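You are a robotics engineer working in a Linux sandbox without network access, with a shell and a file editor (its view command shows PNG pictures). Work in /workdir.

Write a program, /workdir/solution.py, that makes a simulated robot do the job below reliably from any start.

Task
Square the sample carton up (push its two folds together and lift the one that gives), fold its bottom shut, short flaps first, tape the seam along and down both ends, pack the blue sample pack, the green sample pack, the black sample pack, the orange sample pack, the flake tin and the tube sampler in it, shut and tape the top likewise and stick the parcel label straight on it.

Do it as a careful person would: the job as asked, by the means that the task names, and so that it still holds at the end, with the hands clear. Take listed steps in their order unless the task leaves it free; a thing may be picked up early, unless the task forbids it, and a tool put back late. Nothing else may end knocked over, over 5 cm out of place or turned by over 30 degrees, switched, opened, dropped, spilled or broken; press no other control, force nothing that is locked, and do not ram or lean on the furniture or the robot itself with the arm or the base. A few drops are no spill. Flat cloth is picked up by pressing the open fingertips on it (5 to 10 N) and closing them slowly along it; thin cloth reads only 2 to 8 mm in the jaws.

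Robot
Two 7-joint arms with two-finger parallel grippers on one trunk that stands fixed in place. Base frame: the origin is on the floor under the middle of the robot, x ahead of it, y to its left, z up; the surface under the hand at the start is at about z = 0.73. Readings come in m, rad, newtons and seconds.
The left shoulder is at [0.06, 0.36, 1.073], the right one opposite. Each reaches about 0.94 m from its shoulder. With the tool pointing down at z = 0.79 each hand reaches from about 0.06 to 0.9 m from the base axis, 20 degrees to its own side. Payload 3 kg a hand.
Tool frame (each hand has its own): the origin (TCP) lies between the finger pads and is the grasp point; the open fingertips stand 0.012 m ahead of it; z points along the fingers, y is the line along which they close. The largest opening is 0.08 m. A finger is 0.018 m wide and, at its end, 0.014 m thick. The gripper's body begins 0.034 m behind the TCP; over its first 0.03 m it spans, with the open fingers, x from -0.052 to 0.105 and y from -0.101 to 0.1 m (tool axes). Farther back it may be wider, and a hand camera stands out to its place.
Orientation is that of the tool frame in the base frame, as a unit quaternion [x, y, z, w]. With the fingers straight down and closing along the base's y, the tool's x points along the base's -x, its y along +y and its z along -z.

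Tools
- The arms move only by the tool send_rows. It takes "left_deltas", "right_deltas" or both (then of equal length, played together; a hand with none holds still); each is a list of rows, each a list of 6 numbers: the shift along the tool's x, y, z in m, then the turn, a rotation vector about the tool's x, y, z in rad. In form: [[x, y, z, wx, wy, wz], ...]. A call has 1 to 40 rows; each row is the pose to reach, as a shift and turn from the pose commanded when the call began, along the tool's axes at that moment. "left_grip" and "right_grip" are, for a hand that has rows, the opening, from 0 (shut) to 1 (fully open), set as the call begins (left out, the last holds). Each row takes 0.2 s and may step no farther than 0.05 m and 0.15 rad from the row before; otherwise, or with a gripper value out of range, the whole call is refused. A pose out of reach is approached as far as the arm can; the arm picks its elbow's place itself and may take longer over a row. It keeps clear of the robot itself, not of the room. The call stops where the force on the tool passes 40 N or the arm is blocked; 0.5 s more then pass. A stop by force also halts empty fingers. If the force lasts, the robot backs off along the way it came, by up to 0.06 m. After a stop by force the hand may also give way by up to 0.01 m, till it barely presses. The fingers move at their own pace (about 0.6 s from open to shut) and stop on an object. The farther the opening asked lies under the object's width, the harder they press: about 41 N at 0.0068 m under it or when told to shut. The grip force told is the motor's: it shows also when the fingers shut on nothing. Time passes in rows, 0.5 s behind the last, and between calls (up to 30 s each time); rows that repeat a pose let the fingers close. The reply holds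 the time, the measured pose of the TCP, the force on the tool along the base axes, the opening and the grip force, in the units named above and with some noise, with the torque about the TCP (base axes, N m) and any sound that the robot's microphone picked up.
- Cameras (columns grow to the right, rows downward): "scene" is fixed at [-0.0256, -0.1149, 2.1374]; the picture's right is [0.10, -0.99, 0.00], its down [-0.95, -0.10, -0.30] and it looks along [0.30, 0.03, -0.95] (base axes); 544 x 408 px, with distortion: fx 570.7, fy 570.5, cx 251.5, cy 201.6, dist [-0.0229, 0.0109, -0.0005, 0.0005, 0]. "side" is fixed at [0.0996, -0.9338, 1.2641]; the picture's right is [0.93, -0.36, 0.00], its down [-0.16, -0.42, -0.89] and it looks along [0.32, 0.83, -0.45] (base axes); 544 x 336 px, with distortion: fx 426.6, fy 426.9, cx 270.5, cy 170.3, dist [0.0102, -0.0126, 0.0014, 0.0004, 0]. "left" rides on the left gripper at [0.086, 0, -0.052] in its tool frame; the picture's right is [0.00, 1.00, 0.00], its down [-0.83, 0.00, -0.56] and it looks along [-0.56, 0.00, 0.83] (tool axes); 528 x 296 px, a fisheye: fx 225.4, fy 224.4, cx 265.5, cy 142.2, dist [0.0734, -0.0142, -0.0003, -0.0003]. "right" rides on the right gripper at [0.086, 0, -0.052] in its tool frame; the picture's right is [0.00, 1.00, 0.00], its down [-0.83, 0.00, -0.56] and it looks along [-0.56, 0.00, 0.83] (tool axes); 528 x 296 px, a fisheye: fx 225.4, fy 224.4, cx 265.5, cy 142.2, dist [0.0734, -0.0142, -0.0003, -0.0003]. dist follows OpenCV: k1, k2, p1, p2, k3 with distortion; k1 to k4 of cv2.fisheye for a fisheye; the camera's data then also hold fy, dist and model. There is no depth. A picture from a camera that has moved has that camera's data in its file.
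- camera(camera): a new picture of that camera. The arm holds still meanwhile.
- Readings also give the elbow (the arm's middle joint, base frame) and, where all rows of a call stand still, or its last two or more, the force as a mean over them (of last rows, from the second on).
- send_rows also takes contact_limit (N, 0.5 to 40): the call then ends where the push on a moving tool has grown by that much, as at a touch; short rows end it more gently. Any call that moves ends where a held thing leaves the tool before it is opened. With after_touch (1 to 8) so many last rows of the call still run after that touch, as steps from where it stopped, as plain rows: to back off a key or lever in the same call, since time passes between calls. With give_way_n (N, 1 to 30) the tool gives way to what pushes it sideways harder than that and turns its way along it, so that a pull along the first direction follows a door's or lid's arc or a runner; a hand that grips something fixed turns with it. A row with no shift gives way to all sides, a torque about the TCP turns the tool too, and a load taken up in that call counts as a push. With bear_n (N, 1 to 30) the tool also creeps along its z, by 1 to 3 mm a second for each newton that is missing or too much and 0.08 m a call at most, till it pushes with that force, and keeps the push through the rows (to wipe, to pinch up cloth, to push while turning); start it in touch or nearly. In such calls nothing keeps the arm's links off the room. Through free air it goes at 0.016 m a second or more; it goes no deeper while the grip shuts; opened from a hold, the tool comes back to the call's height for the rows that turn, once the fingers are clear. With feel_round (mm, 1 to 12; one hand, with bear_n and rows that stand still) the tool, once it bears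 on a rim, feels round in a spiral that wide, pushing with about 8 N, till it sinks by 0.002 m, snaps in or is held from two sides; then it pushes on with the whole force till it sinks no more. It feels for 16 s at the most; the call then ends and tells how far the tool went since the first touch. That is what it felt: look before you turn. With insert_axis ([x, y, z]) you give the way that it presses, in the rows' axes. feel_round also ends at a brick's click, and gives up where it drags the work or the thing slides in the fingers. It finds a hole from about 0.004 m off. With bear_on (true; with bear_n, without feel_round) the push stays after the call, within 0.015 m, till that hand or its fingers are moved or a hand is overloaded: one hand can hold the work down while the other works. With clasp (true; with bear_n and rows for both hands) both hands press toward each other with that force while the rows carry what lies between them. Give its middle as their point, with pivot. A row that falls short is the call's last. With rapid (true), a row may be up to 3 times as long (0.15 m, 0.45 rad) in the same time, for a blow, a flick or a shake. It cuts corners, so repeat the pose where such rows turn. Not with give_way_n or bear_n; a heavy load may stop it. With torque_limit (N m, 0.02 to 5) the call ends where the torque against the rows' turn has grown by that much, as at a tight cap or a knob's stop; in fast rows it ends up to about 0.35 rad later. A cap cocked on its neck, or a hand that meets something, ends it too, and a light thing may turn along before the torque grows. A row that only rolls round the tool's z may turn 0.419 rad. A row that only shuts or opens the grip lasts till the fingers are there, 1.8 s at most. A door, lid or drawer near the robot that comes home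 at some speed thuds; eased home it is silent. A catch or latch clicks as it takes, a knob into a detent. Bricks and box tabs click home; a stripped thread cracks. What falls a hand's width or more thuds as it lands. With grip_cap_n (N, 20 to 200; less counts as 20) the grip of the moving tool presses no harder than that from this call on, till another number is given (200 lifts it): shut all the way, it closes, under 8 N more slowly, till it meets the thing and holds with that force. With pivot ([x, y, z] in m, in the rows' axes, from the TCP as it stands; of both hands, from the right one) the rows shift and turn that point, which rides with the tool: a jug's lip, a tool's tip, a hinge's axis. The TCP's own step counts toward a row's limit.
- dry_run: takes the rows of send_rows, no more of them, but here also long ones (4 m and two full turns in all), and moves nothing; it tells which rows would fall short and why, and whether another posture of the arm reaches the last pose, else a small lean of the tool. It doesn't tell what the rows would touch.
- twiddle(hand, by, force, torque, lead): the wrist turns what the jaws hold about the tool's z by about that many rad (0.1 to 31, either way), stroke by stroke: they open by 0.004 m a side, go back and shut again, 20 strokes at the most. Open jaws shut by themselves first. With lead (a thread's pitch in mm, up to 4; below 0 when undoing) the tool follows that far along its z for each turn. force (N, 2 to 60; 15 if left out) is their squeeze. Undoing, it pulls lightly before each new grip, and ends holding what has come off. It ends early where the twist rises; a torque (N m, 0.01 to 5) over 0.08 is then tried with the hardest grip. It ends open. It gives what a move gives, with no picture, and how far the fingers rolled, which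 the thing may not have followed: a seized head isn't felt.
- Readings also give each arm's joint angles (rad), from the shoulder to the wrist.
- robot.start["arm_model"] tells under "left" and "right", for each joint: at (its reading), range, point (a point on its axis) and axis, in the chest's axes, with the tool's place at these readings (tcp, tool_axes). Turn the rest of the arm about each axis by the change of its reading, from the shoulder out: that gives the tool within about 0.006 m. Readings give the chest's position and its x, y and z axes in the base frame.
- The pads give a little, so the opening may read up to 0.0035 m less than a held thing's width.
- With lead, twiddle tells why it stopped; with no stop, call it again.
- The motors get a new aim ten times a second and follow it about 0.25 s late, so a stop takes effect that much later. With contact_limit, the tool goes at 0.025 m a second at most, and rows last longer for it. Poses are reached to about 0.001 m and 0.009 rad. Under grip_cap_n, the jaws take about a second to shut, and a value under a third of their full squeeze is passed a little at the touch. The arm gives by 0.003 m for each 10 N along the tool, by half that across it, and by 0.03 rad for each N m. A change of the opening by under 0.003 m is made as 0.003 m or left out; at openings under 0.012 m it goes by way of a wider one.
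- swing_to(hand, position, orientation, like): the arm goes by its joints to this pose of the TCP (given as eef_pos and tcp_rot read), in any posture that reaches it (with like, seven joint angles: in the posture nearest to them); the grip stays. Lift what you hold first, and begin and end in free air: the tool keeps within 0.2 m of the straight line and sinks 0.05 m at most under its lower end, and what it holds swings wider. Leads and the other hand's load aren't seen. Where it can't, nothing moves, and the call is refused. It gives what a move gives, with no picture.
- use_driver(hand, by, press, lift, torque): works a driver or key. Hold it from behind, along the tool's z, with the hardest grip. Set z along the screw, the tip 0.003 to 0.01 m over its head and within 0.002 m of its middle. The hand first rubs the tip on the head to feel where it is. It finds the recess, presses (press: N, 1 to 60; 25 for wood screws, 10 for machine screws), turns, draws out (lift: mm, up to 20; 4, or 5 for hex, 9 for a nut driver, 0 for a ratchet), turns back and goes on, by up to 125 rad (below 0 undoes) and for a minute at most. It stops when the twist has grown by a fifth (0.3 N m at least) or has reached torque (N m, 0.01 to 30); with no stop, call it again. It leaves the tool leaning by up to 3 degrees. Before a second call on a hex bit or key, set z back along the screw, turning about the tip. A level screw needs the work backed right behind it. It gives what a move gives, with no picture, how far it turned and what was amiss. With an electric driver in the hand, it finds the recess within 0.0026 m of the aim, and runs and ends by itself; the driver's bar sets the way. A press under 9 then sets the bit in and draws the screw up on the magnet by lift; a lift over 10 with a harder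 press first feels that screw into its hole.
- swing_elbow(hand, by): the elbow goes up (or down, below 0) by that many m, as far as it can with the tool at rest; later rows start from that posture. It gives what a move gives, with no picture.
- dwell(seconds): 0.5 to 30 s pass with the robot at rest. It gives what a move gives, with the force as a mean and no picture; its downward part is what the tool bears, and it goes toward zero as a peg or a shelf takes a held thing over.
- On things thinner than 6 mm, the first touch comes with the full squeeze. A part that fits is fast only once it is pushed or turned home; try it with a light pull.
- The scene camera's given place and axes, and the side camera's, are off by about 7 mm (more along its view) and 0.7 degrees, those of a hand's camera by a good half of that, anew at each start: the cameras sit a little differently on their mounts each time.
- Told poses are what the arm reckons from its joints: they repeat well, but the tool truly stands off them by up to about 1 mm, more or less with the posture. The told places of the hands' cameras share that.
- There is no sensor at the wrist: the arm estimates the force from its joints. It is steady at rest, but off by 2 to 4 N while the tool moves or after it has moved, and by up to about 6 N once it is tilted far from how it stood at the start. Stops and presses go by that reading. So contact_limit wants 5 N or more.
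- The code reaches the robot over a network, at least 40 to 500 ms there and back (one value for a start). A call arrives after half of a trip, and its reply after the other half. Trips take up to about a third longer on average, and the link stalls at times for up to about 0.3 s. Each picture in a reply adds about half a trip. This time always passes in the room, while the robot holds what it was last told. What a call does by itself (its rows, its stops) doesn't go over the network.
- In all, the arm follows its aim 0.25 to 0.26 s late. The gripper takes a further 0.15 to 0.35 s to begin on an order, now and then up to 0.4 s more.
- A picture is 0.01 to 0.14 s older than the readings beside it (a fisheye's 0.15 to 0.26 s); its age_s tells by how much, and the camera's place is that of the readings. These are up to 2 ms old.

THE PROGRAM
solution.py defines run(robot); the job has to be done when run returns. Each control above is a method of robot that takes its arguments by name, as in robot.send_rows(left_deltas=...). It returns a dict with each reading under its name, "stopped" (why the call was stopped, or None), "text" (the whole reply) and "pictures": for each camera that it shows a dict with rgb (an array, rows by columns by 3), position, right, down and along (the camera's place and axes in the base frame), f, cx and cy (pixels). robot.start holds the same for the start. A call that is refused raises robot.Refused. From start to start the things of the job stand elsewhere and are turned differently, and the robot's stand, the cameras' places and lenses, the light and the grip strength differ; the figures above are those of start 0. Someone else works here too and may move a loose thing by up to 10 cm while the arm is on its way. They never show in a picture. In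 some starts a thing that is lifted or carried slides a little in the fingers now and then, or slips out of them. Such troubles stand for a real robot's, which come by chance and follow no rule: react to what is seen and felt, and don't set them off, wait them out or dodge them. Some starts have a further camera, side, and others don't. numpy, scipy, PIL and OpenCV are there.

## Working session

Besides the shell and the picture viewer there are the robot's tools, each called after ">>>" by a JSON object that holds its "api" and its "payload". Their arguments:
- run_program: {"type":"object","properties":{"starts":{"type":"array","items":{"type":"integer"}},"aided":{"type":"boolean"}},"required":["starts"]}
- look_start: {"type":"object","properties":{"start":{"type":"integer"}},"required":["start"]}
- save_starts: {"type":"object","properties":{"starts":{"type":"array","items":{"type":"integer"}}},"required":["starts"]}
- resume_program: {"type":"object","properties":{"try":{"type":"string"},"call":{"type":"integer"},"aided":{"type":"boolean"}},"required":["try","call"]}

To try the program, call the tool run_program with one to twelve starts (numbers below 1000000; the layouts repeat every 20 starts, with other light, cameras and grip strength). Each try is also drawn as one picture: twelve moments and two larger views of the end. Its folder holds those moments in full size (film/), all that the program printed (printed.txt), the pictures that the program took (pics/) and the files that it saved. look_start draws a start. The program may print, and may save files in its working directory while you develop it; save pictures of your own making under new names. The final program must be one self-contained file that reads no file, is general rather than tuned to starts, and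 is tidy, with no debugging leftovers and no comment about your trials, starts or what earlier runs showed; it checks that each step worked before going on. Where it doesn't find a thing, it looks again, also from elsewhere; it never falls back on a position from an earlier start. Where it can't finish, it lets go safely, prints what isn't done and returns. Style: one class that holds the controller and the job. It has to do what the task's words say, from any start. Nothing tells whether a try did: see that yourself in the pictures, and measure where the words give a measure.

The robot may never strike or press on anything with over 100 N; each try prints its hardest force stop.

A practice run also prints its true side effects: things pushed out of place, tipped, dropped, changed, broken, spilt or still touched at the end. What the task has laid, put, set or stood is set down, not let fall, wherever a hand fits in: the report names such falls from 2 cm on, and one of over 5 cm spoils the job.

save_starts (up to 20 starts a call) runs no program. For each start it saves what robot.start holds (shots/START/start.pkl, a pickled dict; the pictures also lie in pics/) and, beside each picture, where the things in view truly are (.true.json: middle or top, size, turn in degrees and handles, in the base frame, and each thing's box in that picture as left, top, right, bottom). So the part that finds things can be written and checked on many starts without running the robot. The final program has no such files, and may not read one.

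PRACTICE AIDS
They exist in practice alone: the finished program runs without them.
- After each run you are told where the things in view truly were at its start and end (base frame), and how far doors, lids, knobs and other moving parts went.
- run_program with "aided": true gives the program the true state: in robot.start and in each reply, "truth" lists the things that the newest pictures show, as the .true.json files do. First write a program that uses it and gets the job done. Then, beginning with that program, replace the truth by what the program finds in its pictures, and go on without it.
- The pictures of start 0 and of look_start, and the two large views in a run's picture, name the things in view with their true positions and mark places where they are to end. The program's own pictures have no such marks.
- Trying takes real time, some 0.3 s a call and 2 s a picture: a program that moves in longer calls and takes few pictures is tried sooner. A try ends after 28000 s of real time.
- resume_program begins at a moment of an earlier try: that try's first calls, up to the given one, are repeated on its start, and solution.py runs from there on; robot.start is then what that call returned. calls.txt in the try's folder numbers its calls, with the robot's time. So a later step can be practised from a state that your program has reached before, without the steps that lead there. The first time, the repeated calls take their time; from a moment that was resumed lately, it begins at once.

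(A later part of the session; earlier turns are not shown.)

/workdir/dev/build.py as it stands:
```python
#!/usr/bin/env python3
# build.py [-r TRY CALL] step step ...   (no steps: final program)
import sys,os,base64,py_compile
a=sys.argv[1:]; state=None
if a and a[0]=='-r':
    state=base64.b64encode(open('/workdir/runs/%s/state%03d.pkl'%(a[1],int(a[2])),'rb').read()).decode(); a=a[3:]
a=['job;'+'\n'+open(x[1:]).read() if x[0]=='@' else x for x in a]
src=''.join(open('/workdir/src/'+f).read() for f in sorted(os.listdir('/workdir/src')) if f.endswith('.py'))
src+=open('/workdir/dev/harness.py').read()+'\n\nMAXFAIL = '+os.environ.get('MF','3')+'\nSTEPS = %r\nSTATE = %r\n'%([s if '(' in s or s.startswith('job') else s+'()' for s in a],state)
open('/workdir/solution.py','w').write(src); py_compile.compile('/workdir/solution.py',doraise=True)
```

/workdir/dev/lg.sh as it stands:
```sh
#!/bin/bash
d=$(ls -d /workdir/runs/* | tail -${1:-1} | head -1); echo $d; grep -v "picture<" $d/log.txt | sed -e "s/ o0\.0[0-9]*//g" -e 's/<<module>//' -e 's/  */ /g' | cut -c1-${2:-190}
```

```bash
cd /workdir; dev/lg.sh 1 200 | grep -v "elbow\|^rank\|glide<" | sed -n '22,200p'
```

```text
#325 696s fold_top r p[ 0.496 -0.105 0.9133] F[ 0.3 -0.8 -0.6] 
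 T lT=53 c=[0.431,-0.001,0.782],40.0,90 in=[0.483,-0.064,0.738]
#326 699s fold_top r p[ 0.5049 -0.0977 0.8388] F[-1.6 -4.8 7.4] 
 T bT=-69 lT=90 rT=101
#327 702s bear<fold_top r p[ 0.5063 -0.0967 0.8293] F[-7.4 -3.5 19.8] 
 T bT=-75 lT=98 rT=106 pack0-1=-0.039,0.001,0.748,y-1,t0 pack1+1=0.052,0.002,0.771,y-1,t1 pack1-1=-0.043,0.002,0.772,y0,t0 tin2+1=0.047,0.001,0.794,y-1,t1 pler2-1=-0.033,0.004,0.799,y-1,t0
#328 706s fold_top l p[0.3728 0.0632 0.8747] F[-1.8 0.8 -0.3] r p[ 0.5064 -0.0967 0.8292] F[-5.5 -4.3 21. ] 
#329 712s fold_top l p[ 0.4558 -0.0353 0.8531] F[-2.4 1.4 4.4] r p[ 0.5067 -0.0968 0.8292] F[-4. -4.3 19.5] 
 T fT=85 in=[0.484,-0.064,0.738]
#330 715s bear<fold_top l p[ 0.4559 -0.0356 0.8486] F[-4.9 1.8 18.1] r p[ 0.5067 -0.0968 0.8292] F[-3.2 -4.2 18.8] 
 T fT=91 pack1-1=-0.043,0.001,0.771,y0,t0 tin2+1=0.048,0.001,0.794,y-1,t1
#331 718s fold_top l p[ 0.456 -0.0356 0.849 ] F[-4.9 3.2 17.1] r p[ 0.5878 -0.1963 0.8678] F[ 0.7 -0.3 2.4] 
 T bT=-61 fT=90 lT=90 rT=90
#332 724s fold_top l p[ 0.4561 -0.0356 0.8489] F[-5.1 1.5 16.9] r p[ 0.5081 -0.0992 0.8494] F[ 2.7 -7.1 13.4] 
 T bT=90 c=[0.432,-0.001,0.782],40.0,90
#333 734s fold_top l p[ 0.4561 -0.0356 0.8489] F[-5.1 1.5 17. ] r p[ 0.5081 -0.0991 0.8494] F[ 2.6 -6.8 13.6] 
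#334 737s fold_top l p[0.4124 0.0137 0.977 ] F[-0.6 -0.6 0. ] r p[ 0.5492 -0.1476 0.9771] F[-0.7 -0.9 0.9] 
 T bT=47 fT=47 lT=87 rT=87 c=[0.43,0.0,0.782],39.0,90 in=[0.482,-0.063,0.738]
carton [ 0.4797 -0.0631 39.7741 89.2183 49.7022 61.9779 49.8548 52.4821 0.104 ] 0.63
carton [ 0.4803 -0.0634 39.5423 89.6367 -57.0797 55. -56.7414 55. 0.104 ] 0.183 [ 0.4807 -0.0637 39.261 90.0019 -55.9968 55. -45.3991 55. 0.104 ] 0.25
==== end 16 shutting the top True call 338 cpu 3.556
==== 17 taping the top
gun [ 0.5446 -0.4003 -7.8327] 0.738 0.943
#343 752s take_gun<tape_seam r p[ 0.4555 -0.4139 0.7568] F[0. 0. 3.6] 
#344 754s squeeze<take_gun<tape_seam r p[ 0.4554 -0.4139 0.7569] F[ 0.2 -0.1 3.9] 
 T pack0-1=-0.040,-0.000,0.749,y-1,t0 pack1+1=0.051,0.001,0.772,y-1,t0 pack1-1=-0.045,0.001,0.772,y0,t0 tin2+1=0.046,-0.001,0.795,y-1,t0 pler2-1=-0.034,0.002,0.800,y-1,t0
#345 756s take_gun<tape_seam r p[ 0.4555 -0.4145 0.8069] F[-1. -1.1 1.3] stopped in row 6 (right hand): the held thing left the tool; the commanded pose is now the measured one
TROUBLE taping the top stopped in row 6 (right hand): the held thing left the tool; the commanded pose is now the measured one
#346 757s back_off<back_off l p[0.4187 0.4998 1.1117] F[-1.1 -0.7 -0.8] stopped in row 2 (right hand): the held thing left the tool; the commanded pose is now the measured one
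#347 759s back_off<back_off r p[ 0.4549 -0.414 0.8863] F[-1.5 -1.9 2. ] 
carton [ 0.4799 -0.0632 39.8343 88.9227 49.3777 83.3562 50.4017 60.3297 0.104 ] 0.687
NOT WORKED taping the top
gun [ 0.523 -0.4137 -7.7295] 0.819 0.932
gun [ 0.5215 -0.413 -7.4345] 0.743 0.985
#359 777s take_gun<tape_seam r p[ 0.4321 -0.4269 0.7572] F[-0.2 -2.4 3.4] 
#360 779s squeeze<take_gun<tape_seam r p[ 0.4319 -0.427 0.7573] F[-0.7 -3. 5.2] 
 T pler2-1=-0.034,0.003,0.800,y-1,t0
#361 781s take_gun<tape_seam r p[ 0.4317 -0.427 0.8064] F[-0.4 -1.7 -1.9] 
#362 783s take_gun<tape_seam r p[ 0.4328 -0.4286 1.107 ] F[-1.7 -1.6 -3.5] 
 T gun=[0.488,-0.419,1.109],-7.0,0,inhand[0.0403-0.0003-0.0019]
carton [ 0.4794 -0.0624 39.65 88.86 49.0138 84.4045 53.2709 60.3959 0.104 ] 0.833
 T gun=[0.623,0.057,1.077],41.0,90,inhand[0.04070.0002-0.0027]
carton [ 0.482 -0.0621 40.9351 89.4844 47.4357 84.4045 49.3577 73.8141 0.104 ] 0.503 [ 0.482 -0.0621 40.9351 89.4844 47.4357 84.4045 49.3577 73.8141 0.104 ] 0.503
#371 802s hold_shut<tape_seam l p[ 0.4206 -0.1116 0.9052] F[ 0.7 -0.6 -1.4] 
#372 803s hold_shut<tape_seam l p[ 0.4205 -0.1118 0.8986] F[-1.2 -1.4 1.3] 
#373 804s hold_shut<tape_seam l p[ 0.4204 -0.1119 0.8911] F[-1.4 -0.9 2.3] 
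 T bT=54 fT=53 rT=88
#374 806s hold_shut<tape_seam l p[ 0.4206 -0.112 0.8839] F[-2. -0.7 2.4] 
 T bT=61 fT=59 lT=88 c=[0.43,0.0,0.782],40.0,90
#375 807s hold_shut<tape_seam l p[ 0.4205 -0.1123 0.8754] F[-1. -1.4 3.6] 
 T bT=69 fT=67 c=[0.43,-0.001,0.782],40.0,90 in=[0.482,-0.064,0.738]
#376 808s hold_shut<tape_seam l p[ 0.4206 -0.112 0.8668] F[-3. -2.3 1.9] 
 T bT=76 fT=75 lT=89 rT=89 c=[0.43,0.0,0.782],40.0,90 in=[0.482,-0.063,0.738]
#377 809s hold_shut<tape_seam l p[ 0.4205 -0.1118 0.8571] F[-1.7 -2. 5.7] 
 T bT=83 fT=83 c=[0.43,-0.001,0.782],40.0,90 in=[0.483,-0.063,0.738]
#378 812s bear<hold_shut<tape_seam l p[ 0.4207 -0.1123 0.8482] F[-3.5 4.4 24.1] 
 T bT=90 fT=90 lT=90 in=[0.483,-0.064,0.738] pack0-1=-0.041,-0.002,0.748,y-1,t0 pack1+1=0.050,-0.000,0.771,y-1,t0 pack1-1=-0.045,-0.002,0.771,y0,t0 pler2-1=-0.035,0.001,0.799,y0,t0
 T gun=[0.623,0.057,1.077],41.0,90,inhand[0.0405-0.0006-0.0026]
seam [ 0.4822 -0.0616 41.4603 88.86 90. 90. 90. 90. 0.104 ] 0.002 -0.007 -0.255
seam [ 0.4841 -0.0637 39.1412 88.86 90. 90. 90. 90. 0.104 ]
#380 815s feel_roller<tape_seam l p[ 0.4207 -0.1124 0.8483] F[-2.8 3.6 21.8] r p[ 0.5843 -0.0369 1.061 ] F[-2.5 -1.6 -2.5] 
#381 818s feel_roller<tape_seam l p[ 0.4208 -0.1124 0.8483] F[-2.6 3.5 21.6] r p[ 0.585 -0.0364 1.0442] F[-2.6 -2.9 -0.7] stopped in row 11 (right hand): the force on the tool changed by as much as wa
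roller 0.002
#382 820s roll<feel_roller<tape_seam l p[ 0.4208 -0.1125 0.8483] F[-2.9 3.4 21.8] r p[0.6179 0.049 1.0562] F[-2. -1.5 -4.2] 
#383 821s roll<tape_seam l p[ 0.4208 -0.1125 0.8483] F[-2.6 3.4 21.6] r p[0.6202 0.0499 0.9678] F[-1.1 -3.3 -3.7] 
#384 823s roll<tape_seam l p[ 0.4208 -0.1125 0.8483] F[-3. 3.7 21.9] r p[0.6032 0.0355 0.9696] F[ 2.6 0.6 -3.2] heard: rip
#385 826s roll<tape_seam l p[ 0.4208 -0.1126 0.8483] F[-2.5 3.2 21.5] r p[0.5996 0.0341 1.0238] F[ 1.7 1.1 -4.3] heard: snap, rip, rip
#386 829s roll<tape_seam l p[ 0.4208 -0.1126 0.8483] F[-2.5 3. 21.3] r p[0.5753 0.0136 1.0419] F[-1. -2. -2.] heard: rip
#387 832s roll<tape_seam l p[ 0.4208 -0.1127 0.8482] F[-2.2 3. 21.3] r p[ 0.5174 -0.0341 1.0413] F[-0.3 -0.5 3.9] heard: rip
#388 834s stand_back<tape_seam l p[ 0.3694 -0.051 0.9193] F[-1. 0.1 -0.2] 
 T rT=90
#391 847s roll<tape_seam r p[ 0.3395 -0.1804 1.0018] F[-1.2 -1.9 6.2] heard: rip, rip, rip, rip, rip, rip
#392 849s roll<tape_seam r p[ 0.3162 -0.199 0.9963] F[-1.8 -2.2 4.4] heard: rip
#394 854s hold_shut<tape_seam l p[0.5137 0.0116 0.884 ] F[-0.2 -0.9 -0.5] 
#395 855s hold_shut<tape_seam l p[0.5137 0.0111 0.8532] F[ 0.6 -1.9 -0.6] 
#396 858s bear<hold_shut<tape_seam l p[0.5136 0.011 0.8488] F[-5.2 2. 24. ] 
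 T c=[0.431,-0.001,0.782],40.0,90 pack0-1=-0.043,0.001,0.748,y-0,t0 pack1+1=0.047,0.004,0.771,y-0,t0 pack1-1=-0.048,0.001,0.771,y1,t0 tin2+1=0.043,0.002,0.795,y-0,t0 pler2-1=-0.038,0.004,0.799,y1,t0
#397 862s roll<tape_seam l p[0.5137 0.011 0.8488] F[-4.1 1.3 21.2] r p[ 0.2864 -0.2237 0.9886] F[-4.3 -3.7 3.5] heard: rip
#398 864s roll<tape_seam l p[0.5137 0.0109 0.8488] F[-4.8 1.8 21.9] r p[ 0.2717 -0.236 0.9637] F[-2.4 -2.5 -2.8] 
#399 866s roll<tape_seam l p[0.5138 0.0109 0.8488] F[-4.4 1.7 21.9] r p[ 0.2786 -0.2293 0.9662] F[-7.6 -5.8 -3.3] heard: rip
#400 868s roll<tape_seam l p[0.5139 0.0109 0.8488] F[-3.4 0.9 21.3] r p[ 0.2879 -0.2224 0.9248] F[-5.9 -7.3 -3.4] heard: rip, snap, rip
#401 869s roll<tape_seam l p[0.5139 0.0109 0.8488] F[-3.8 1.6 21.5] r p[ 0.302 -0.2106 0.9383] F[-7.9 -8.9 -1.7] heard: snap
#402 871s roll<tape_seam l p[0.514 0.0109 0.8488] F[-4.1 1.8 22.2] r p[ 0.2784 -0.2298 0.9464] F[-0.8 -1.1 -4.5] 
#403 874s roll<tape_seam l p[0.514 0.0109 0.8488] F[-3.7 1.6 21.7] r p[ 0.2943 -0.2165 1.1075] F[-3.6 -2.1 -3.6] 
#404 875s stand_back<tape_seam l p[0.4629 0.072 0.9187] F[-1.2 -1.9 -0.6] 
 T c=[0.43,-0.001,0.782],40.0,90 in=[0.483,-0.063,0.738]
#410 889s put_gun_back<tape_seam r p[ 0.4545 -0.4137 0.7972] F[ 0.5 -1.5 -1.4] 
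#411 892s put_gun_back<tape_seam r p[ 0.455 -0.4136 0.7571] F[-2. -0.4 0.9] 
#412 894s squeeze<release<put_gun_back r p[ 0.4543 -0.4131 0.7564] F[-1.1 -0.9 1. ] 
 T pack0-1=-0.044,0.002,0.749,y-0,t0 pack1+1=0.047,0.004,0.772,y-0,t0 pack1-1=-0.048,0.001,0.772,y1,t0 tin2+1=0.044,0.003,0.795,y1,t0
#413 895s put_gun_back<tape_seam r p[ 0.4539 -0.4129 0.8854] F[-0.8 -0.1 0.9] 
carton [ 0.4804 -0.063 39.9816 89.6683 95.3973 90. 85.0211 90. 0.104 ] 0.745
carton [ 0.4803 -0.0632 39.928 89.4962 87.2613 86.8029 84.2375 77.8464 0.104 ] 0.674
tape [0.39 0.36 0.37 0.4 0.4 0.42 0.42 0.42 0.44 0.45 0.45 0.49 0.49 0.48 0.5 0.5 0.5 0.51 0.5 0.52 0.5 ]
==== end 17 taping the top True call 417 cpu 4.436
==== 18 laying the label on
label [ 0.5248 -0.5678 1.1646] 0.87 0.986
#423 913s take_label<lay_label r p[ 0.4631 -0.5692 0.8413] F[ 0. -1. 2.] 
#424 915s take_label<lay_label r p[ 0.4833 -0.5686 0.8122] F[-0.2 -0.8 1.9] 
#425 917s take_label<lay_label r p[ 0.4878 -0.5689 0.8327] F[-0.8 -0.3 2.8] 
#426 920s squeeze<take_label<lay_label r p[ 0.488 -0.5689 0.8328] F[ 1.7 -1.3 2.7] 
 T pack0-1=-0.041,-0.001,0.749,y-1,t0 pack1+1=0.049,0.000,0.772,y-1,t0 pack1-1=-0.046,-0.001,0.772,y0,t0 tin2+1=0.046,-0.001,0.795,y0,t0 pler2-1=-0.035,0.002,0.799,y0,t0
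#427 924s take_label<lay_label r p[ 0.4901 -0.5688 0.9843] F[-0.7 -1.3 1.1] 
label [ 0.4951 -0.5706 42.2271] 0.069 0.024
carton [ 0.4822 -0.0617 39.4947 89.5089 102.4526 90. 81.1297 90. 0.104 ] 0.871
 T label=[0.54,-0.066,0.991],-50.0,73
 T label=[0.539,-0.067,0.99],-50.0,76
carton [ 0.4807 -0.0589 39.1785 86.3628 102.4526 90. 77.623 89.676 0.104 ] 0.71
#435 938s lay_label r p[ 0.5289 -0.0743 0.9606] F[0. 0.4 1.1] 
 T label=[0.541,-0.066,0.91],-50.0,74
#436 940s lay_label r p[ 0.5292 -0.0743 0.9387] F[-0.7 0.6 4. ] 
 T label=[0.543,-0.065,0.889],-50.0,74
#437 943s lay_label r p[ 0.4856 -0.1101 0.8766] F[-0.5 0. 2.7] 
 T c=[0.431,0.0,0.782],40.0,90 label=[0.519,-0.084,0.858],-50.0,15
#438 945s lay_label r p[ 0.4854 -0.1098 0.8665] F[-1.4 -0.5 2.2] stopped in row 6 (right hand): the force on the tool changed by as much as was asked; the commanded pose now lies on the row's line, as
 T c=[0.431,0.001,0.782],40.0,90 in=[0.484,-0.062,0.738] label=[0.52,-0.084,0.853],-50.0,0
#439 947s squeeze<release<lay_label r p[ 0.4853 -0.1099 0.8666] F[-1.2 -1.4 2. ] 
 T c=[0.43,0.0,0.782],40.0,90 in=[0.482,-0.064,0.738] pack0-1=-0.044,-0.001,0.749,y-0,t0 pack1+1=0.047,0.001,0.772,y-0,t0 pack1-1=-0.048,-0.001,0.772,y1,t0 tin2+1=0.044,-0.000,0.795,y-0,t0 pler2-1=-0.
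#440 950s lay_label r p[ 0.4665 -0.1255 0.9324] F[-1.1 -1. 2.2] 
 T c=[0.43,-0.001,0.782],39.0,90 label=[0.508,-0.094,0.835],-51.0,0
carton [ 0.4797 -0.0639 39.7174 89.5248 102.4526 90. 85.7027 90. 0.104 ] 0.738
label [ 0.5077 -0.0934 38.72 ] 0.783 0.612
==== end 18 laying the label on True call 444 cpu 1.666
==== 19 pressing the label down straight
label [ 0.5077 -0.0934 38.72 ] 0.783 0.612
#446 959s press_label r p[ 0.5394 -0.0683 0.857 ] F[-0.7 1. 1.8] 
#447 962s bear<press_label r p[ 0.54 -0.0684 0.8474] F[-3.2 -2.8 8.1] 
 T pack0-1=-0.041,0.000,0.749,y-1,t0 pack1+1=0.050,0.001,0.771,y-1,t0 pack1-1=-0.045,-0.000,0.772,y0,t0 tin2+1=0.046,-0.000,0.795,y-1,t0 pler2-1=-0.036,0.002,0.799,y-1,t0
#448 964s press_label r p[ 0.5393 -0.069 0.8789] F[ 0.5 -2.6 1.7] 
#449 965s press_label r p[ 0.5077 -0.094 0.8542] F[-1.4 -2.1 2.2] 
#450 968s bear<press_label r p[ 0.5073 -0.094 0.8475] F[-1.7 -2.8 8.1] 
 T pack1+1=0.050,0.001,0.772,y-1,t0
#451 970s press_label r p[ 0.5073 -0.0937 0.8806] F[-1.4 -1.2 1.4] 
#452 971s press_label r p[ 0.4764 -0.1181 0.8555] F[-0.7 -1.4 1.8] 
#453 974s bear<press_label r p[ 0.4765 -0.1187 0.8474] F[-2.8 -2.2 7.6] 
#454 975s press_label r p[ 0.4762 -0.1182 0.8793] F[-1.9 -1.5 1.1] 
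carton [ 0.48 -0.0641 39.2471 89.8558 102.4526 90. 85.2376 90. 0.104 ] 0.743
label [ 0.507 -0.0941 38.7366] 0.778 0.667
==== end 19 pressing the label down straight True call 457 cpu 0.599
```

View /workdir/runs/073_start6/film.png

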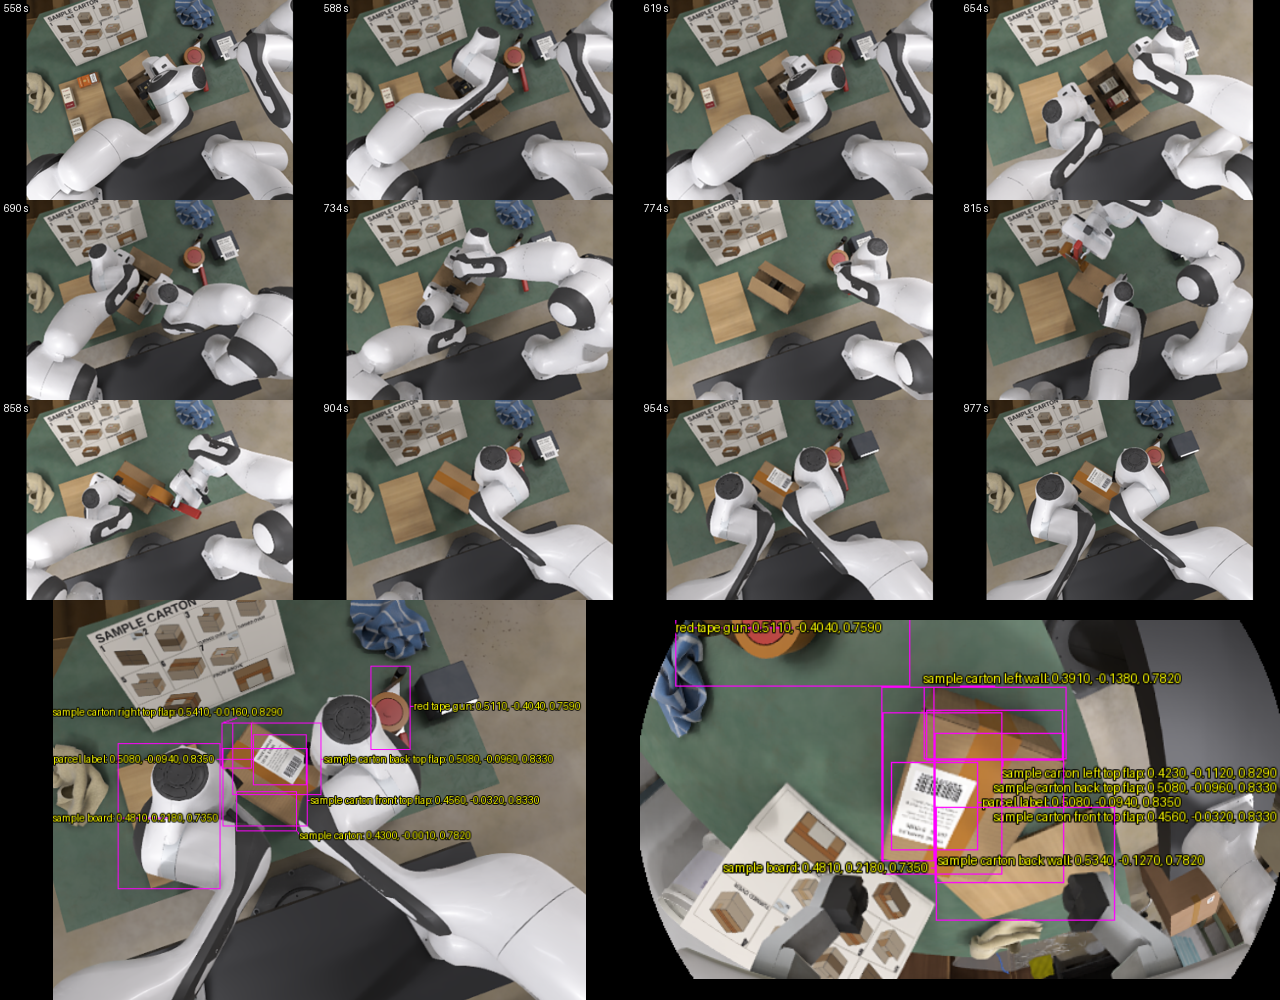

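```bash
cd /workdir; ls runs/073_start6/pics | tail -12; ls runs/073_start6/film; cat dev/mont.py; grep -n "snap" runs/*/log.txt | cut -c1-60,150-260 | tail -20
```

```text
491_left.json
491_left.png
495_right.json
495_right.png
505_left.json
505_left.png
506_right.json
506_right.png
518_left.json
518_left.png
519_right.json
519_right.png
00_558s.png
01_588s.png
02_619s.png
03_654s.png
04_690s.png
05_734s.png
06_774s.png
07_815s.png
08_858s.png
09_904s.png
10_954s.png
11_977s.png
import sys,cv2,numpy as np
# mont.py out cols scale files...
out,cols,sc=sys.argv[1],int(sys.argv[2]),float(sys.argv[3])
ims=[cv2.imread(f) for f in sys.argv[4:]]
ims=[cv2.resize(i,None,fx=sc,fy=sc,interpolation=cv2.INTER_CUBIC if sc>1 else cv2.INTER_AREA) for i in ims]
h=max(i.shape[0] for i in ims); w=max(i.shape[1] for i in ims)
W=np.zeros((h*((len(ims)+cols-1)//cols),w*cols,3),np.uint8)
for k,i in enumerate(ims):
    cv2.putText(i,sys.argv[4+k].split('/')[-1][:-4],(4,14),0,0.5,(0,255,255),1)
    W[k//cols*h:k//cols*h+i.shape[0],k%cols*w:k%cols*w+i.shape[1]]=i
cv2.imwrite(out,W)
runs/058_start6/log.txt:76:#106 280s roll<tape_seam<<module>
runs/060_start6/log.txt:95:#110 284s roll<tape_seam<<module>
runs/073_start6/log.txt:136:#385 826s roll<tape_seam  l p[ 0.3] o0.0219 heard: snap, rip, rip
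runs/073_start6/log.txt:155:#400 868s roll<tape_seam  l p[0..4] o0.0223 heard: rip, snap, rip
runs/073_start6/log.txt:156:#401 869s roll<tape_seam  l p[0..7] o0.0223 heard: snap
```

```bash
cd /workdir; python3 - <<'E'
import cv2,numpy as np
fs=['505_left','506_right','518_left','519_right']
ims=[cv2.resize(cv2.imread(f'runs/073_start6/pics/{f}.png')[30:250,130:400],None,fx=2.6,fy=2.6,interpolation=cv2.INTER_CUBIC) for f in fs[2:]]
cv2.imwrite('v/a.png',np.hstack(ims))
E
grep -h "roll<" runs/060_start6/log.txt | sed 's/.*r p/r p/' | cut -c1-120
```

```text
r p[0.6212 0.0508 1.1344] F[-2.4 -1.2 -3.9] o0.0219 
r p[0.6224 0.0515 1.0467] F[-0.5 -2.2 -3.5] o0.0219 
r p[0.6053 0.0381 1.0472] F[ 1.2  1.6 -3.8] o0.0219 
r p[0.6024 0.0359 1.1014] F[ 2.2  1.  -3.4] o0.0219 heard: rip, rip
r p[0.5769 0.0158 1.1197] F[-0.9 -0.2 -2.2] o0.0219 heard: rip
r p[ 0.5177 -0.0289  1.1189] F[0.  0.2 5.2] o0.0219 heard: rip
r p[ 0.3353 -0.1707  1.0792] F[-0.7 -1.4  4.1] o0.0219 heard: rip, rip, rip, rip, rip, rip
r p[ 0.3116 -0.1886  1.0743] F[-2.7 -1.9  5.6] o0.0219 heard: rip
r p[ 0.281  -0.2119  1.0661] F[-3.8 -2.7  3.4] o0.0221 heard: rip
r p[ 0.266  -0.2239  1.0403] F[-2.3 -1.5 -3.7] o0.0219 
r p[ 0.2738 -0.2183  1.044 ] F[-6.9 -5.  -3.8] o0.0221 heard: rip
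r p[ 0.2833 -0.2109  1.0016] F[-7.9 -5.1 -2.5] o0.0223 heard: rip
r p[ 0.298  -0.1997  1.0149] F[-8.3 -5.8 -0.7] o0.0223 heard: snap
r p[ 0.2734 -0.2184  1.0234] F[-1.  -2.1 -3. ] o0.0221 
r p[ 0.2888 -0.2065  1.1852] F[-3.5 -1.4 -4. ] o0.0221 
```

View /workdir/v/a.png

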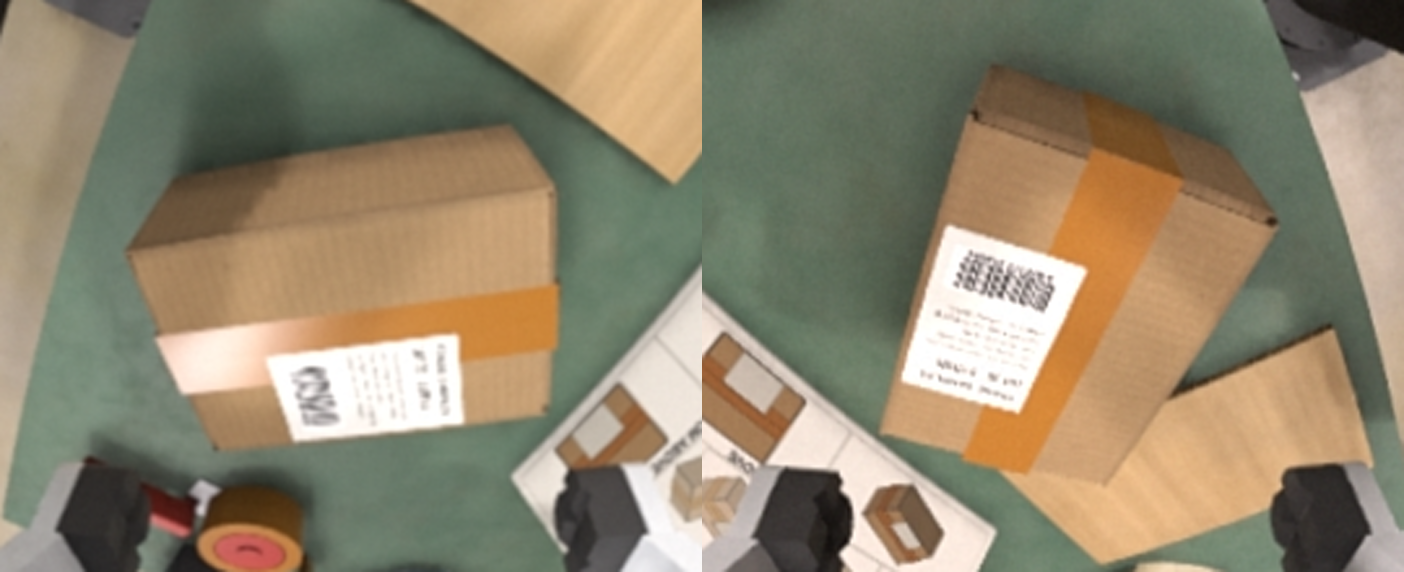

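```bash
cd /workdir
cp -r src dev/src_073; MF=3 python3 dev/build.py 0-19
```

```text
(no output)
```

>>> {"api": "run_program", "payload": {"starts": [2,9,4], "aided": true}}

```text
start 2: the program ran to its end; ended at 41 s after 24 calls; force stops 0; side effects: none; picture: runs/074_start2/film.png
truly, at the start (base frame, m): sample carton middle [0.38, 0.0, 0.732], turned -90.0 degrees; sample pack middle [0.266, 0.194, 0.752], turned 2.0 degrees; sample carton inside top [0.335, 0.0, 0.813], turned -90.0 degrees; sample pack middle [0.354, 0.197, 0.752], turned 2.0 degrees; sample pack middle [0.442, 0.201, 0.752], turned 2.0 degrees; sample pack middle [0.53, 0.204, 0.752], turned 2.0 degrees; flake tin middle [0.313, 0.318, 0.753], turned -88.0 degrees; tube sampler middle [0.463, 0.324, 0.757], turned -88.0 degrees; parcel label middle [0.447, -0.512, 0.805], turned -93.0 degrees; sample carton back top flap middle [0.471, -0.16, 0.741], turned to 0.0 degrees (shut 90.0, open 0.0); carton leaflet middle [0.716, 0.093, 0.863], turned -99.0 degrees; sample board middle [0.396, 0.251, 0.735], turned -88.0 degrees; sample carton front top flap middle [0.471, 0.0, 0.732], turned to 0.0 degrees (shut 90.0, open 0.0); sample carton left top flap middle [0.467, 0.035, 0.738], turned to 0.0 degrees (shut 90.0, open 0.0); sample carton back wall middle [0.38, -0.16, 0.741], turned to 178.0 degrees (shut 90.0, open 0.0); red tape gun middle [0.388, -0.342, 0.759], turned 3.0 degrees
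truly, at the end (base frame, m): sample carton middle [0.38, 0.0, 0.732], turned -90.0 degrees; sample pack middle [0.266, 0.194, 0.752], turned 2.0 degrees; sample carton inside top [0.335, 0.0, 0.813], turned -90.0 degrees; sample pack middle [0.354, 0.197, 0.752], turned 2.0 degrees; sample pack middle [0.442, 0.201, 0.752], turned 2.0 degrees; sample pack middle [0.53, 0.204, 0.752], turned 2.0 degrees; flake tin middle [0.313, 0.318, 0.753], turned -88.0 degrees; tube sampler middle [0.463, 0.324, 0.757], turned -88.0 degrees; parcel label middle [0.447, -0.512, 0.805], turned -93.0 degrees
truly, parts that move: sample carton back top flap turns from 90 (shut) to 0 (open) degrees: 0 at the start, 0 to 0 on the way, 0 at the end; sample carton front top flap turns from 90 (shut) to 0 (open) degrees: 0 at the start, 0 to 0 on the way, 0 at the end; sample carton left top flap turns from 90 (shut) to 0 (open) degrees: 0 at the start, 0 to 0 on the way, 0 at the end; sample carton back wall turns from 90 (shut) to 0 (open) degrees: 178 at the start, 178 to 178 on the way, 178 at the end
Trouble in finding the things: it is out of reach
Trouble in finding the things: it is out of reach
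Trouble in finding the things: it is out of reach
Trouble in finding the things: it is out of reach
CRASH SystemExit('too many troubles') [('attempt', 1632), ('attempt', 1600), ('back_off', 1636)]
FAILED 0 finding the things call 24

start 9: the program ran to its end; ended at 973 s after 460 calls; force stops 2, the hardest at 40 N; side effects: none; picture: runs/074_start9/film.png
truly, at the start (base frame, m): sample carton middle [0.627, 0.044, 0.732], turned -91.0 degrees; sample pack middle [0.517, 0.25, 0.752], turned 1.0 degrees; sample carton inside top [0.582, 0.044, 0.813], turned -91.0 degrees; sample pack middle [0.605, 0.252, 0.752], turned 1.0 degrees; sample pack middle [0.693, 0.253, 0.752], turned 1.0 degrees; sample pack middle [0.781, 0.255, 0.752], turned 1.0 degrees; flake tin middle [0.567, 0.373, 0.753], turned -89.0 degrees; tube sampler middle [0.717, 0.375, 0.757], turned -89.0 degrees; parcel label middle [0.656, -0.461, 0.805], turned -94.0 degrees; sample carton back bottom flap middle [0.533, -0.115, 0.741], turned to 0.0 degrees (shut 90.0, open 0.0); sample carton back wall middle [0.625, -0.116, 0.741], turned to 178.0 degrees (shut 90.0, open 0.0); sample carton right bottom flap middle [0.537, -0.15, 0.735], turned to -0.0 degrees (shut 90.0, open 0.0); red tape gun middle [0.673, -0.291, 0.759], turned -6.0 degrees; sample carton back top flap middle [0.716, -0.117, 0.741], turned to 0.0 degrees (shut 90.0, open 0.0); sample carton front bottom flap middle [0.535, 0.045, 0.732], turned to 0.0 degrees (shut 90.0, open 0.0); sample carton left bottom flap middle [0.54, 0.08, 0.738], turned to 0.0 degrees (shut 90.0, open 0.0)
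truly, at the end (base frame, m): sample carton middle [0.546, 0.104, 0.782], turned 16.0 degrees; sample pack middle [0.626, 0.046, 0.749], turned 18.0 degrees; sample carton inside top [0.568, 0.025, 0.738], turned 16.0 degrees; sample pack middle [0.53, 0.018, 0.748], turned 17.0 degrees; sample pack middle [0.618, 0.042, 0.772], turned 17.0 degrees; sample pack middle [0.53, 0.014, 0.771], turned 17.0 degrees; flake tin middle [0.609, 0.043, 0.795], turned -164.0 degrees; tube sampler middle [0.531, 0.015, 0.799], turned -163.0 degrees; parcel label middle [0.584, -0.013, 0.835], turned -73.0 degrees; sample carton front top flap middle [0.557, 0.064, 0.833], turned to 90.2 degrees (shut 90.0, open 0.0); sample carton left top flap middle [0.495, 0.004, 0.829], turned to 89.9 degrees (shut 90.0, open 0.0); sample carton back top flap middle [0.58, -0.015, 0.833], turned to 90.2 degrees (shut 90.0, open 0.0); sample carton right top flap middle [0.642, 0.046, 0.829], turned to 89.9 degrees (shut 90.0, open 0.0); sample carton back wall middle [0.591, -0.054, 0.782], turned to 90.2 degrees (shut 90.0, open 0.0); sample carton left wall middle [0.456, -0.007, 0.782], turned to 89.8 degrees (shut 90.0, open 0.0); sample carton left bottom flap middle [0.495, 0.004, 0.735], turned to 89.7 degrees (shut 90.0, open 0.0)
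truly, parts that move: sample carton back bottom flap turns from 90 (shut) to 0 (open) degrees: 0 at the start, -101.7 to 90.3 on the way, 90 at the end; sample carton back wall turns from 90 (shut) to 0 (open) degrees: 178 at the start, 45 to 178 on the way, 90.2 at the end; sample carton right bottom flap turns from 90 (shut) to 0 (open) degrees: -0 at the start, -0 to 132.6 on the way, 89.7 at the end; sample carton back top flap turns from 90 (shut) to 0 (open) degrees: 0 at the start, -102.8 to 90.6 on the way, 90.2 at the end; sample carton front bottom flap turns from 90 (shut) to 0 (open) degrees: 0 at the start, -105.6 to 90.3 on the way, 90 at the end; sample carton left bottom flap turns from 90 (shut) to 0 (open) degrees: 0 at the start, 0 to 133.5 on the way, 89.7 at the end; sample carton left wall turns from 90 (shut) to 0 (open) degrees: 2 at the start, 2 to 135.1 on the way, 89.8 at the end; sample carton right wall turns from 90 (shut) to 0 (open) degrees: 2 at the start, 2 to 135.1 on the way, 89.9 at the end
Trouble in turning the carton over: a pose was out of reach
Trouble in shutting the top: stopped in row 3 (right hand): the force on the tool passed its limit at 40 N (the readings are from after the stop); the commanded pose is now the measured one
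Trouble in taping the top: stopped in row 11 (right hand): the force on the tool passed its limit at 40 N (the readings are from after the stop); the commanded pose is now the measured one
done: call 460 t=972

start 4: the program ran to its end; ended at 213 s after 112 calls; force stops 1, the hardest at 52 N; side effects: wj sample blue on the floor; wj carton back top is still touched; picture: runs/074_start4/film.png
truly, at the start (base frame, m): sample carton middle [0.516, -0.125, 0.732], turned 178.0 degrees; sample pack middle [0.309, 0.193, 0.752], turned 3.0 degrees; sample carton inside top [0.518, -0.08, 0.813], turned 178.0 degrees; sample pack middle [0.396, 0.198, 0.752], turned 3.0 degrees; sample pack middle [0.484, 0.203, 0.752], turned 3.0 degrees; sample pack middle [0.572, 0.208, 0.752], turned 3.0 degrees; flake tin middle [0.354, 0.317, 0.753], turned -87.0 degrees; tube sampler middle [0.503, 0.326, 0.757], turned -87.0 degrees; parcel label middle [0.439, -0.508, 0.805], turned -93.0 degrees; sample carton left top flap middle [0.548, -0.214, 0.738], turned to 0.0 degrees (shut 90.0, open 0.0); sample carton left wall middle [0.551, -0.126, 0.738], turned to 2.0 degrees (shut 90.0, open 0.0); sample board middle [0.437, 0.252, 0.735], turned -87.0 degrees; sample carton front top flap middle [0.513, -0.216, 0.732], turned to 0.0 degrees (shut 90.0, open 0.0); sample carton left bottom flap middle [0.554, -0.039, 0.738], turned to 0.0 degrees (shut 90.0, open 0.0); carton leaflet middle [0.777, 0.061, 0.863], turned -93.0 degrees; muslin middle [0.613, 0.49, 0.752], its own corners [[0.62, 0.526, 0.731], [0.713, 0.522, 0.75], [0.549, 0.49, 0.772], [0.479, 0.506, 0.735]], 20% lying open
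truly, at the end (base frame, m): sample carton middle [0.409, -0.082, 0.737], turned 143.0 degrees; sample pack middle [0.059, 0.362, 0.028], turned 42.0 degrees; sample carton inside top [0.433, -0.05, 0.821], turned 143.0 degrees; sample pack middle [0.28, 0.191, 0.752], turned 2.0 degrees; sample pack middle [0.484, 0.203, 0.752], turned 3.0 degrees; sample pack middle [0.572, 0.208, 0.752], turned 3.0 degrees; flake tin middle [0.354, 0.318, 0.753], turned -87.0 degrees; tube sampler middle [0.503, 0.326, 0.757], turned -87.0 degrees; parcel label middle [0.439, -0.508, 0.805], turned -93.0 degrees; sample carton left wall middle [0.438, -0.105, 0.757], turned to 11.3 degrees (shut 90.0, open 0.0); sample carton right wall middle [0.253, 0.034, 0.753], turned to 11.3 degrees (shut 90.0, open 0.0); sample carton left bottom flap middle [0.49, -0.035, 0.761], turned to 0.7 degrees (shut 90.0, open 0.0); sample carton right top flap middle [0.201, -0.036, 0.749], turned to 0.7 degrees (shut 90.0, open 0.0); sample carton right bottom flap middle [0.306, 0.103, 0.759], turned to 2.0 degrees (shut 90.0, open 0.0); sample carton left top flap middle [0.386, -0.175, 0.753], turned to -1.2 degrees (shut 90.0, open 0.0); sample carton back wall middle [0.283, 0.011, 0.772], turned to 168.7 degrees (shut 90.0, open 0.0)
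truly, parts that move: sample carton left top flap turns from 90 (shut) to 0 (open) degrees: 0 at the start, -1.3 to 0 on the way, -1.2 at the end; sample carton left wall turns from 90 (shut) to 0 (open) degrees: 2 at the start, 2 to 98.7 on the way, 11.3 at the end; sample carton front top flap turns from 90 (shut) to 0 (open) degrees: 0 at the start, 0 to 2 on the way, 1.3 at the end; sample carton left bottom flap turns from 90 (shut) to 0 (open) degrees: 0 at the start, 0 to 1.5 on the way, 0.7 at the end; sample carton back bottom flap turns from 90 (shut) to 0 (open) degrees: 0 at the start, -8.6 to 0.1 on the way, -1.3 at the end; sample carton back top flap turns from 90 (shut) to 0 (open) degrees: 0 at the start, 0 to 0.2 on the way, 0.1 at the end; sample carton right bottom flap turns from 90 (shut) to 0 (open) degrees: -0 at the start, -0 to 8.6 on the way, 2 at the end; sample carton front bottom flap turns from 90 (shut) to 0 (open) degrees: 0 at the start, -1.5 to 0.2 on the way, -0.5 at the end
Trouble in squaring the carton up: there is no room at the folds
Trouble in squaring the carton up: stopped in row 34 (left hand): the force on the tool passed its limit at 52 N (the readings are from after the stop); the commanded pose is now the measured one
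Trouble in squaring the carton up: a pose was out of reach
Trouble in squaring the carton up: a pose was out of reach
CRASH SystemExit('too many troubles') [('attempt', 1632), ('attempt', 1600), ('back_off', 1636)]
FAILED 1 squaring the carton up call 112
```

```bash
cd /workdir; for d in $(ls -d runs/* | tail -3); do echo $d; grep "^==== end\|TROUBLE\|NOT WORKED\|FAILED\|REFUSED\|^places" $d/log.txt | cut -c1-200; done
```

```text
runs/074_start2
TROUBLE finding the things it is out of reach
NOT WORKED finding the things
TROUBLE finding the things it is out of reach
NOT WORKED finding the things
TROUBLE finding the things it is out of reach
NOT WORKED finding the things
TROUBLE finding the things it is out of reach
FAILED SystemExit('too many troubles')
==== end 0 finding the things False call 24 cpu 1.839
runs/074_start4
==== end 0 finding the things True call 9 cpu 2.018
TROUBLE squaring the carton up there is no room at the folds
NOT WORKED squaring the carton up
TROUBLE squaring the carton up stopped in row 34 (left hand): the force on the tool passed its limit at 52 N (the readings are from after the stop); the commanded pose is now the measured one
NOT WORKED squaring the carton up
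TROUBLE squaring the carton up a pose was out of reach
NOT WORKED squaring the carton up
TROUBLE squaring the carton up a pose was out of reach
FAILED SystemExit('too many troubles')
==== end 1 squaring the carton up False call 112 cpu 16.234
runs/074_start9
==== end 0 finding the things True call 9 cpu 2.173
==== end 1 squaring the carton up True call 27 cpu 1.99
places 330 (array([0.5727, 0.0283, 0.73  ]), 15) [0.7 0.7 1.  1.  1.  0.5 0.9 1.  1.  1.  0.9 1. ]
==== end 2 standing it up True call 40 cpu 6.495
==== end 3 spreading the long bottom flaps True call 50 cpu 1.375
==== end 4 folding the short bottom flaps True call 60 cpu 1.694
==== end 5 folding the long bottom flaps True call 73 cpu 3.746
==== end 6 taping the bottom True call 132 cpu 2.806
places 90 (array([ 0.5977, -0.0467,  0.73  ]), 10) [0.7 1.  1. ]
TROUBLE turning the carton over a pose was out of reach
NOT WORKED turning the carton over
places 90 (array([ 0.5727, -0.0467,  0.73  ]), 10) [0.6 1.  0.7]
==== end 7 turning the carton over True call 160 cpu 5.937
places 60 (array([ 0.5727, -0.0467,  0.73  ]), 45) [1. 1. 1. 1.]
==== end 8 spreading the long top flaps True call 171 cpu 2.603
==== end 9 spreading the short top flaps True call 181 cpu 1.458
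==== end 10 packing the blue sample pack True call 202 cpu 2.627
==== end 11 packing the green sample pack True call 219 cpu 1.163
==== end 12 packing the black sample pack True call 236 cpu 1.114
==== end 13 packing the orange sample pack True call 253 cpu 1.081
==== end 14 packing the flake tin True call 270 cpu 1.061
==== end 15 packing the tube sampler True call 288 cpu 1.097
TROUBLE shutting the top stopped in row 3 (right hand): the force on the tool passed its limit at 40 N (the readings are from after the stop); the commanded pose is now the measured one
NOT WORKED shutting the top
==== end 16 shutting the top True call 351 cpu 8.208
TROUBLE taping the top stopped in row 11 (right hand): the force on the tool passed its limit at 40 N (the readings are from after the stop); the commanded pose is now the measured one
==== end 17 taping the top True call 419 cpu 2.778
==== end 18 laying the label on True call 447 cpu 1.634
==== end 19 pressing the label down straight True call 460 cpu 0.62
```

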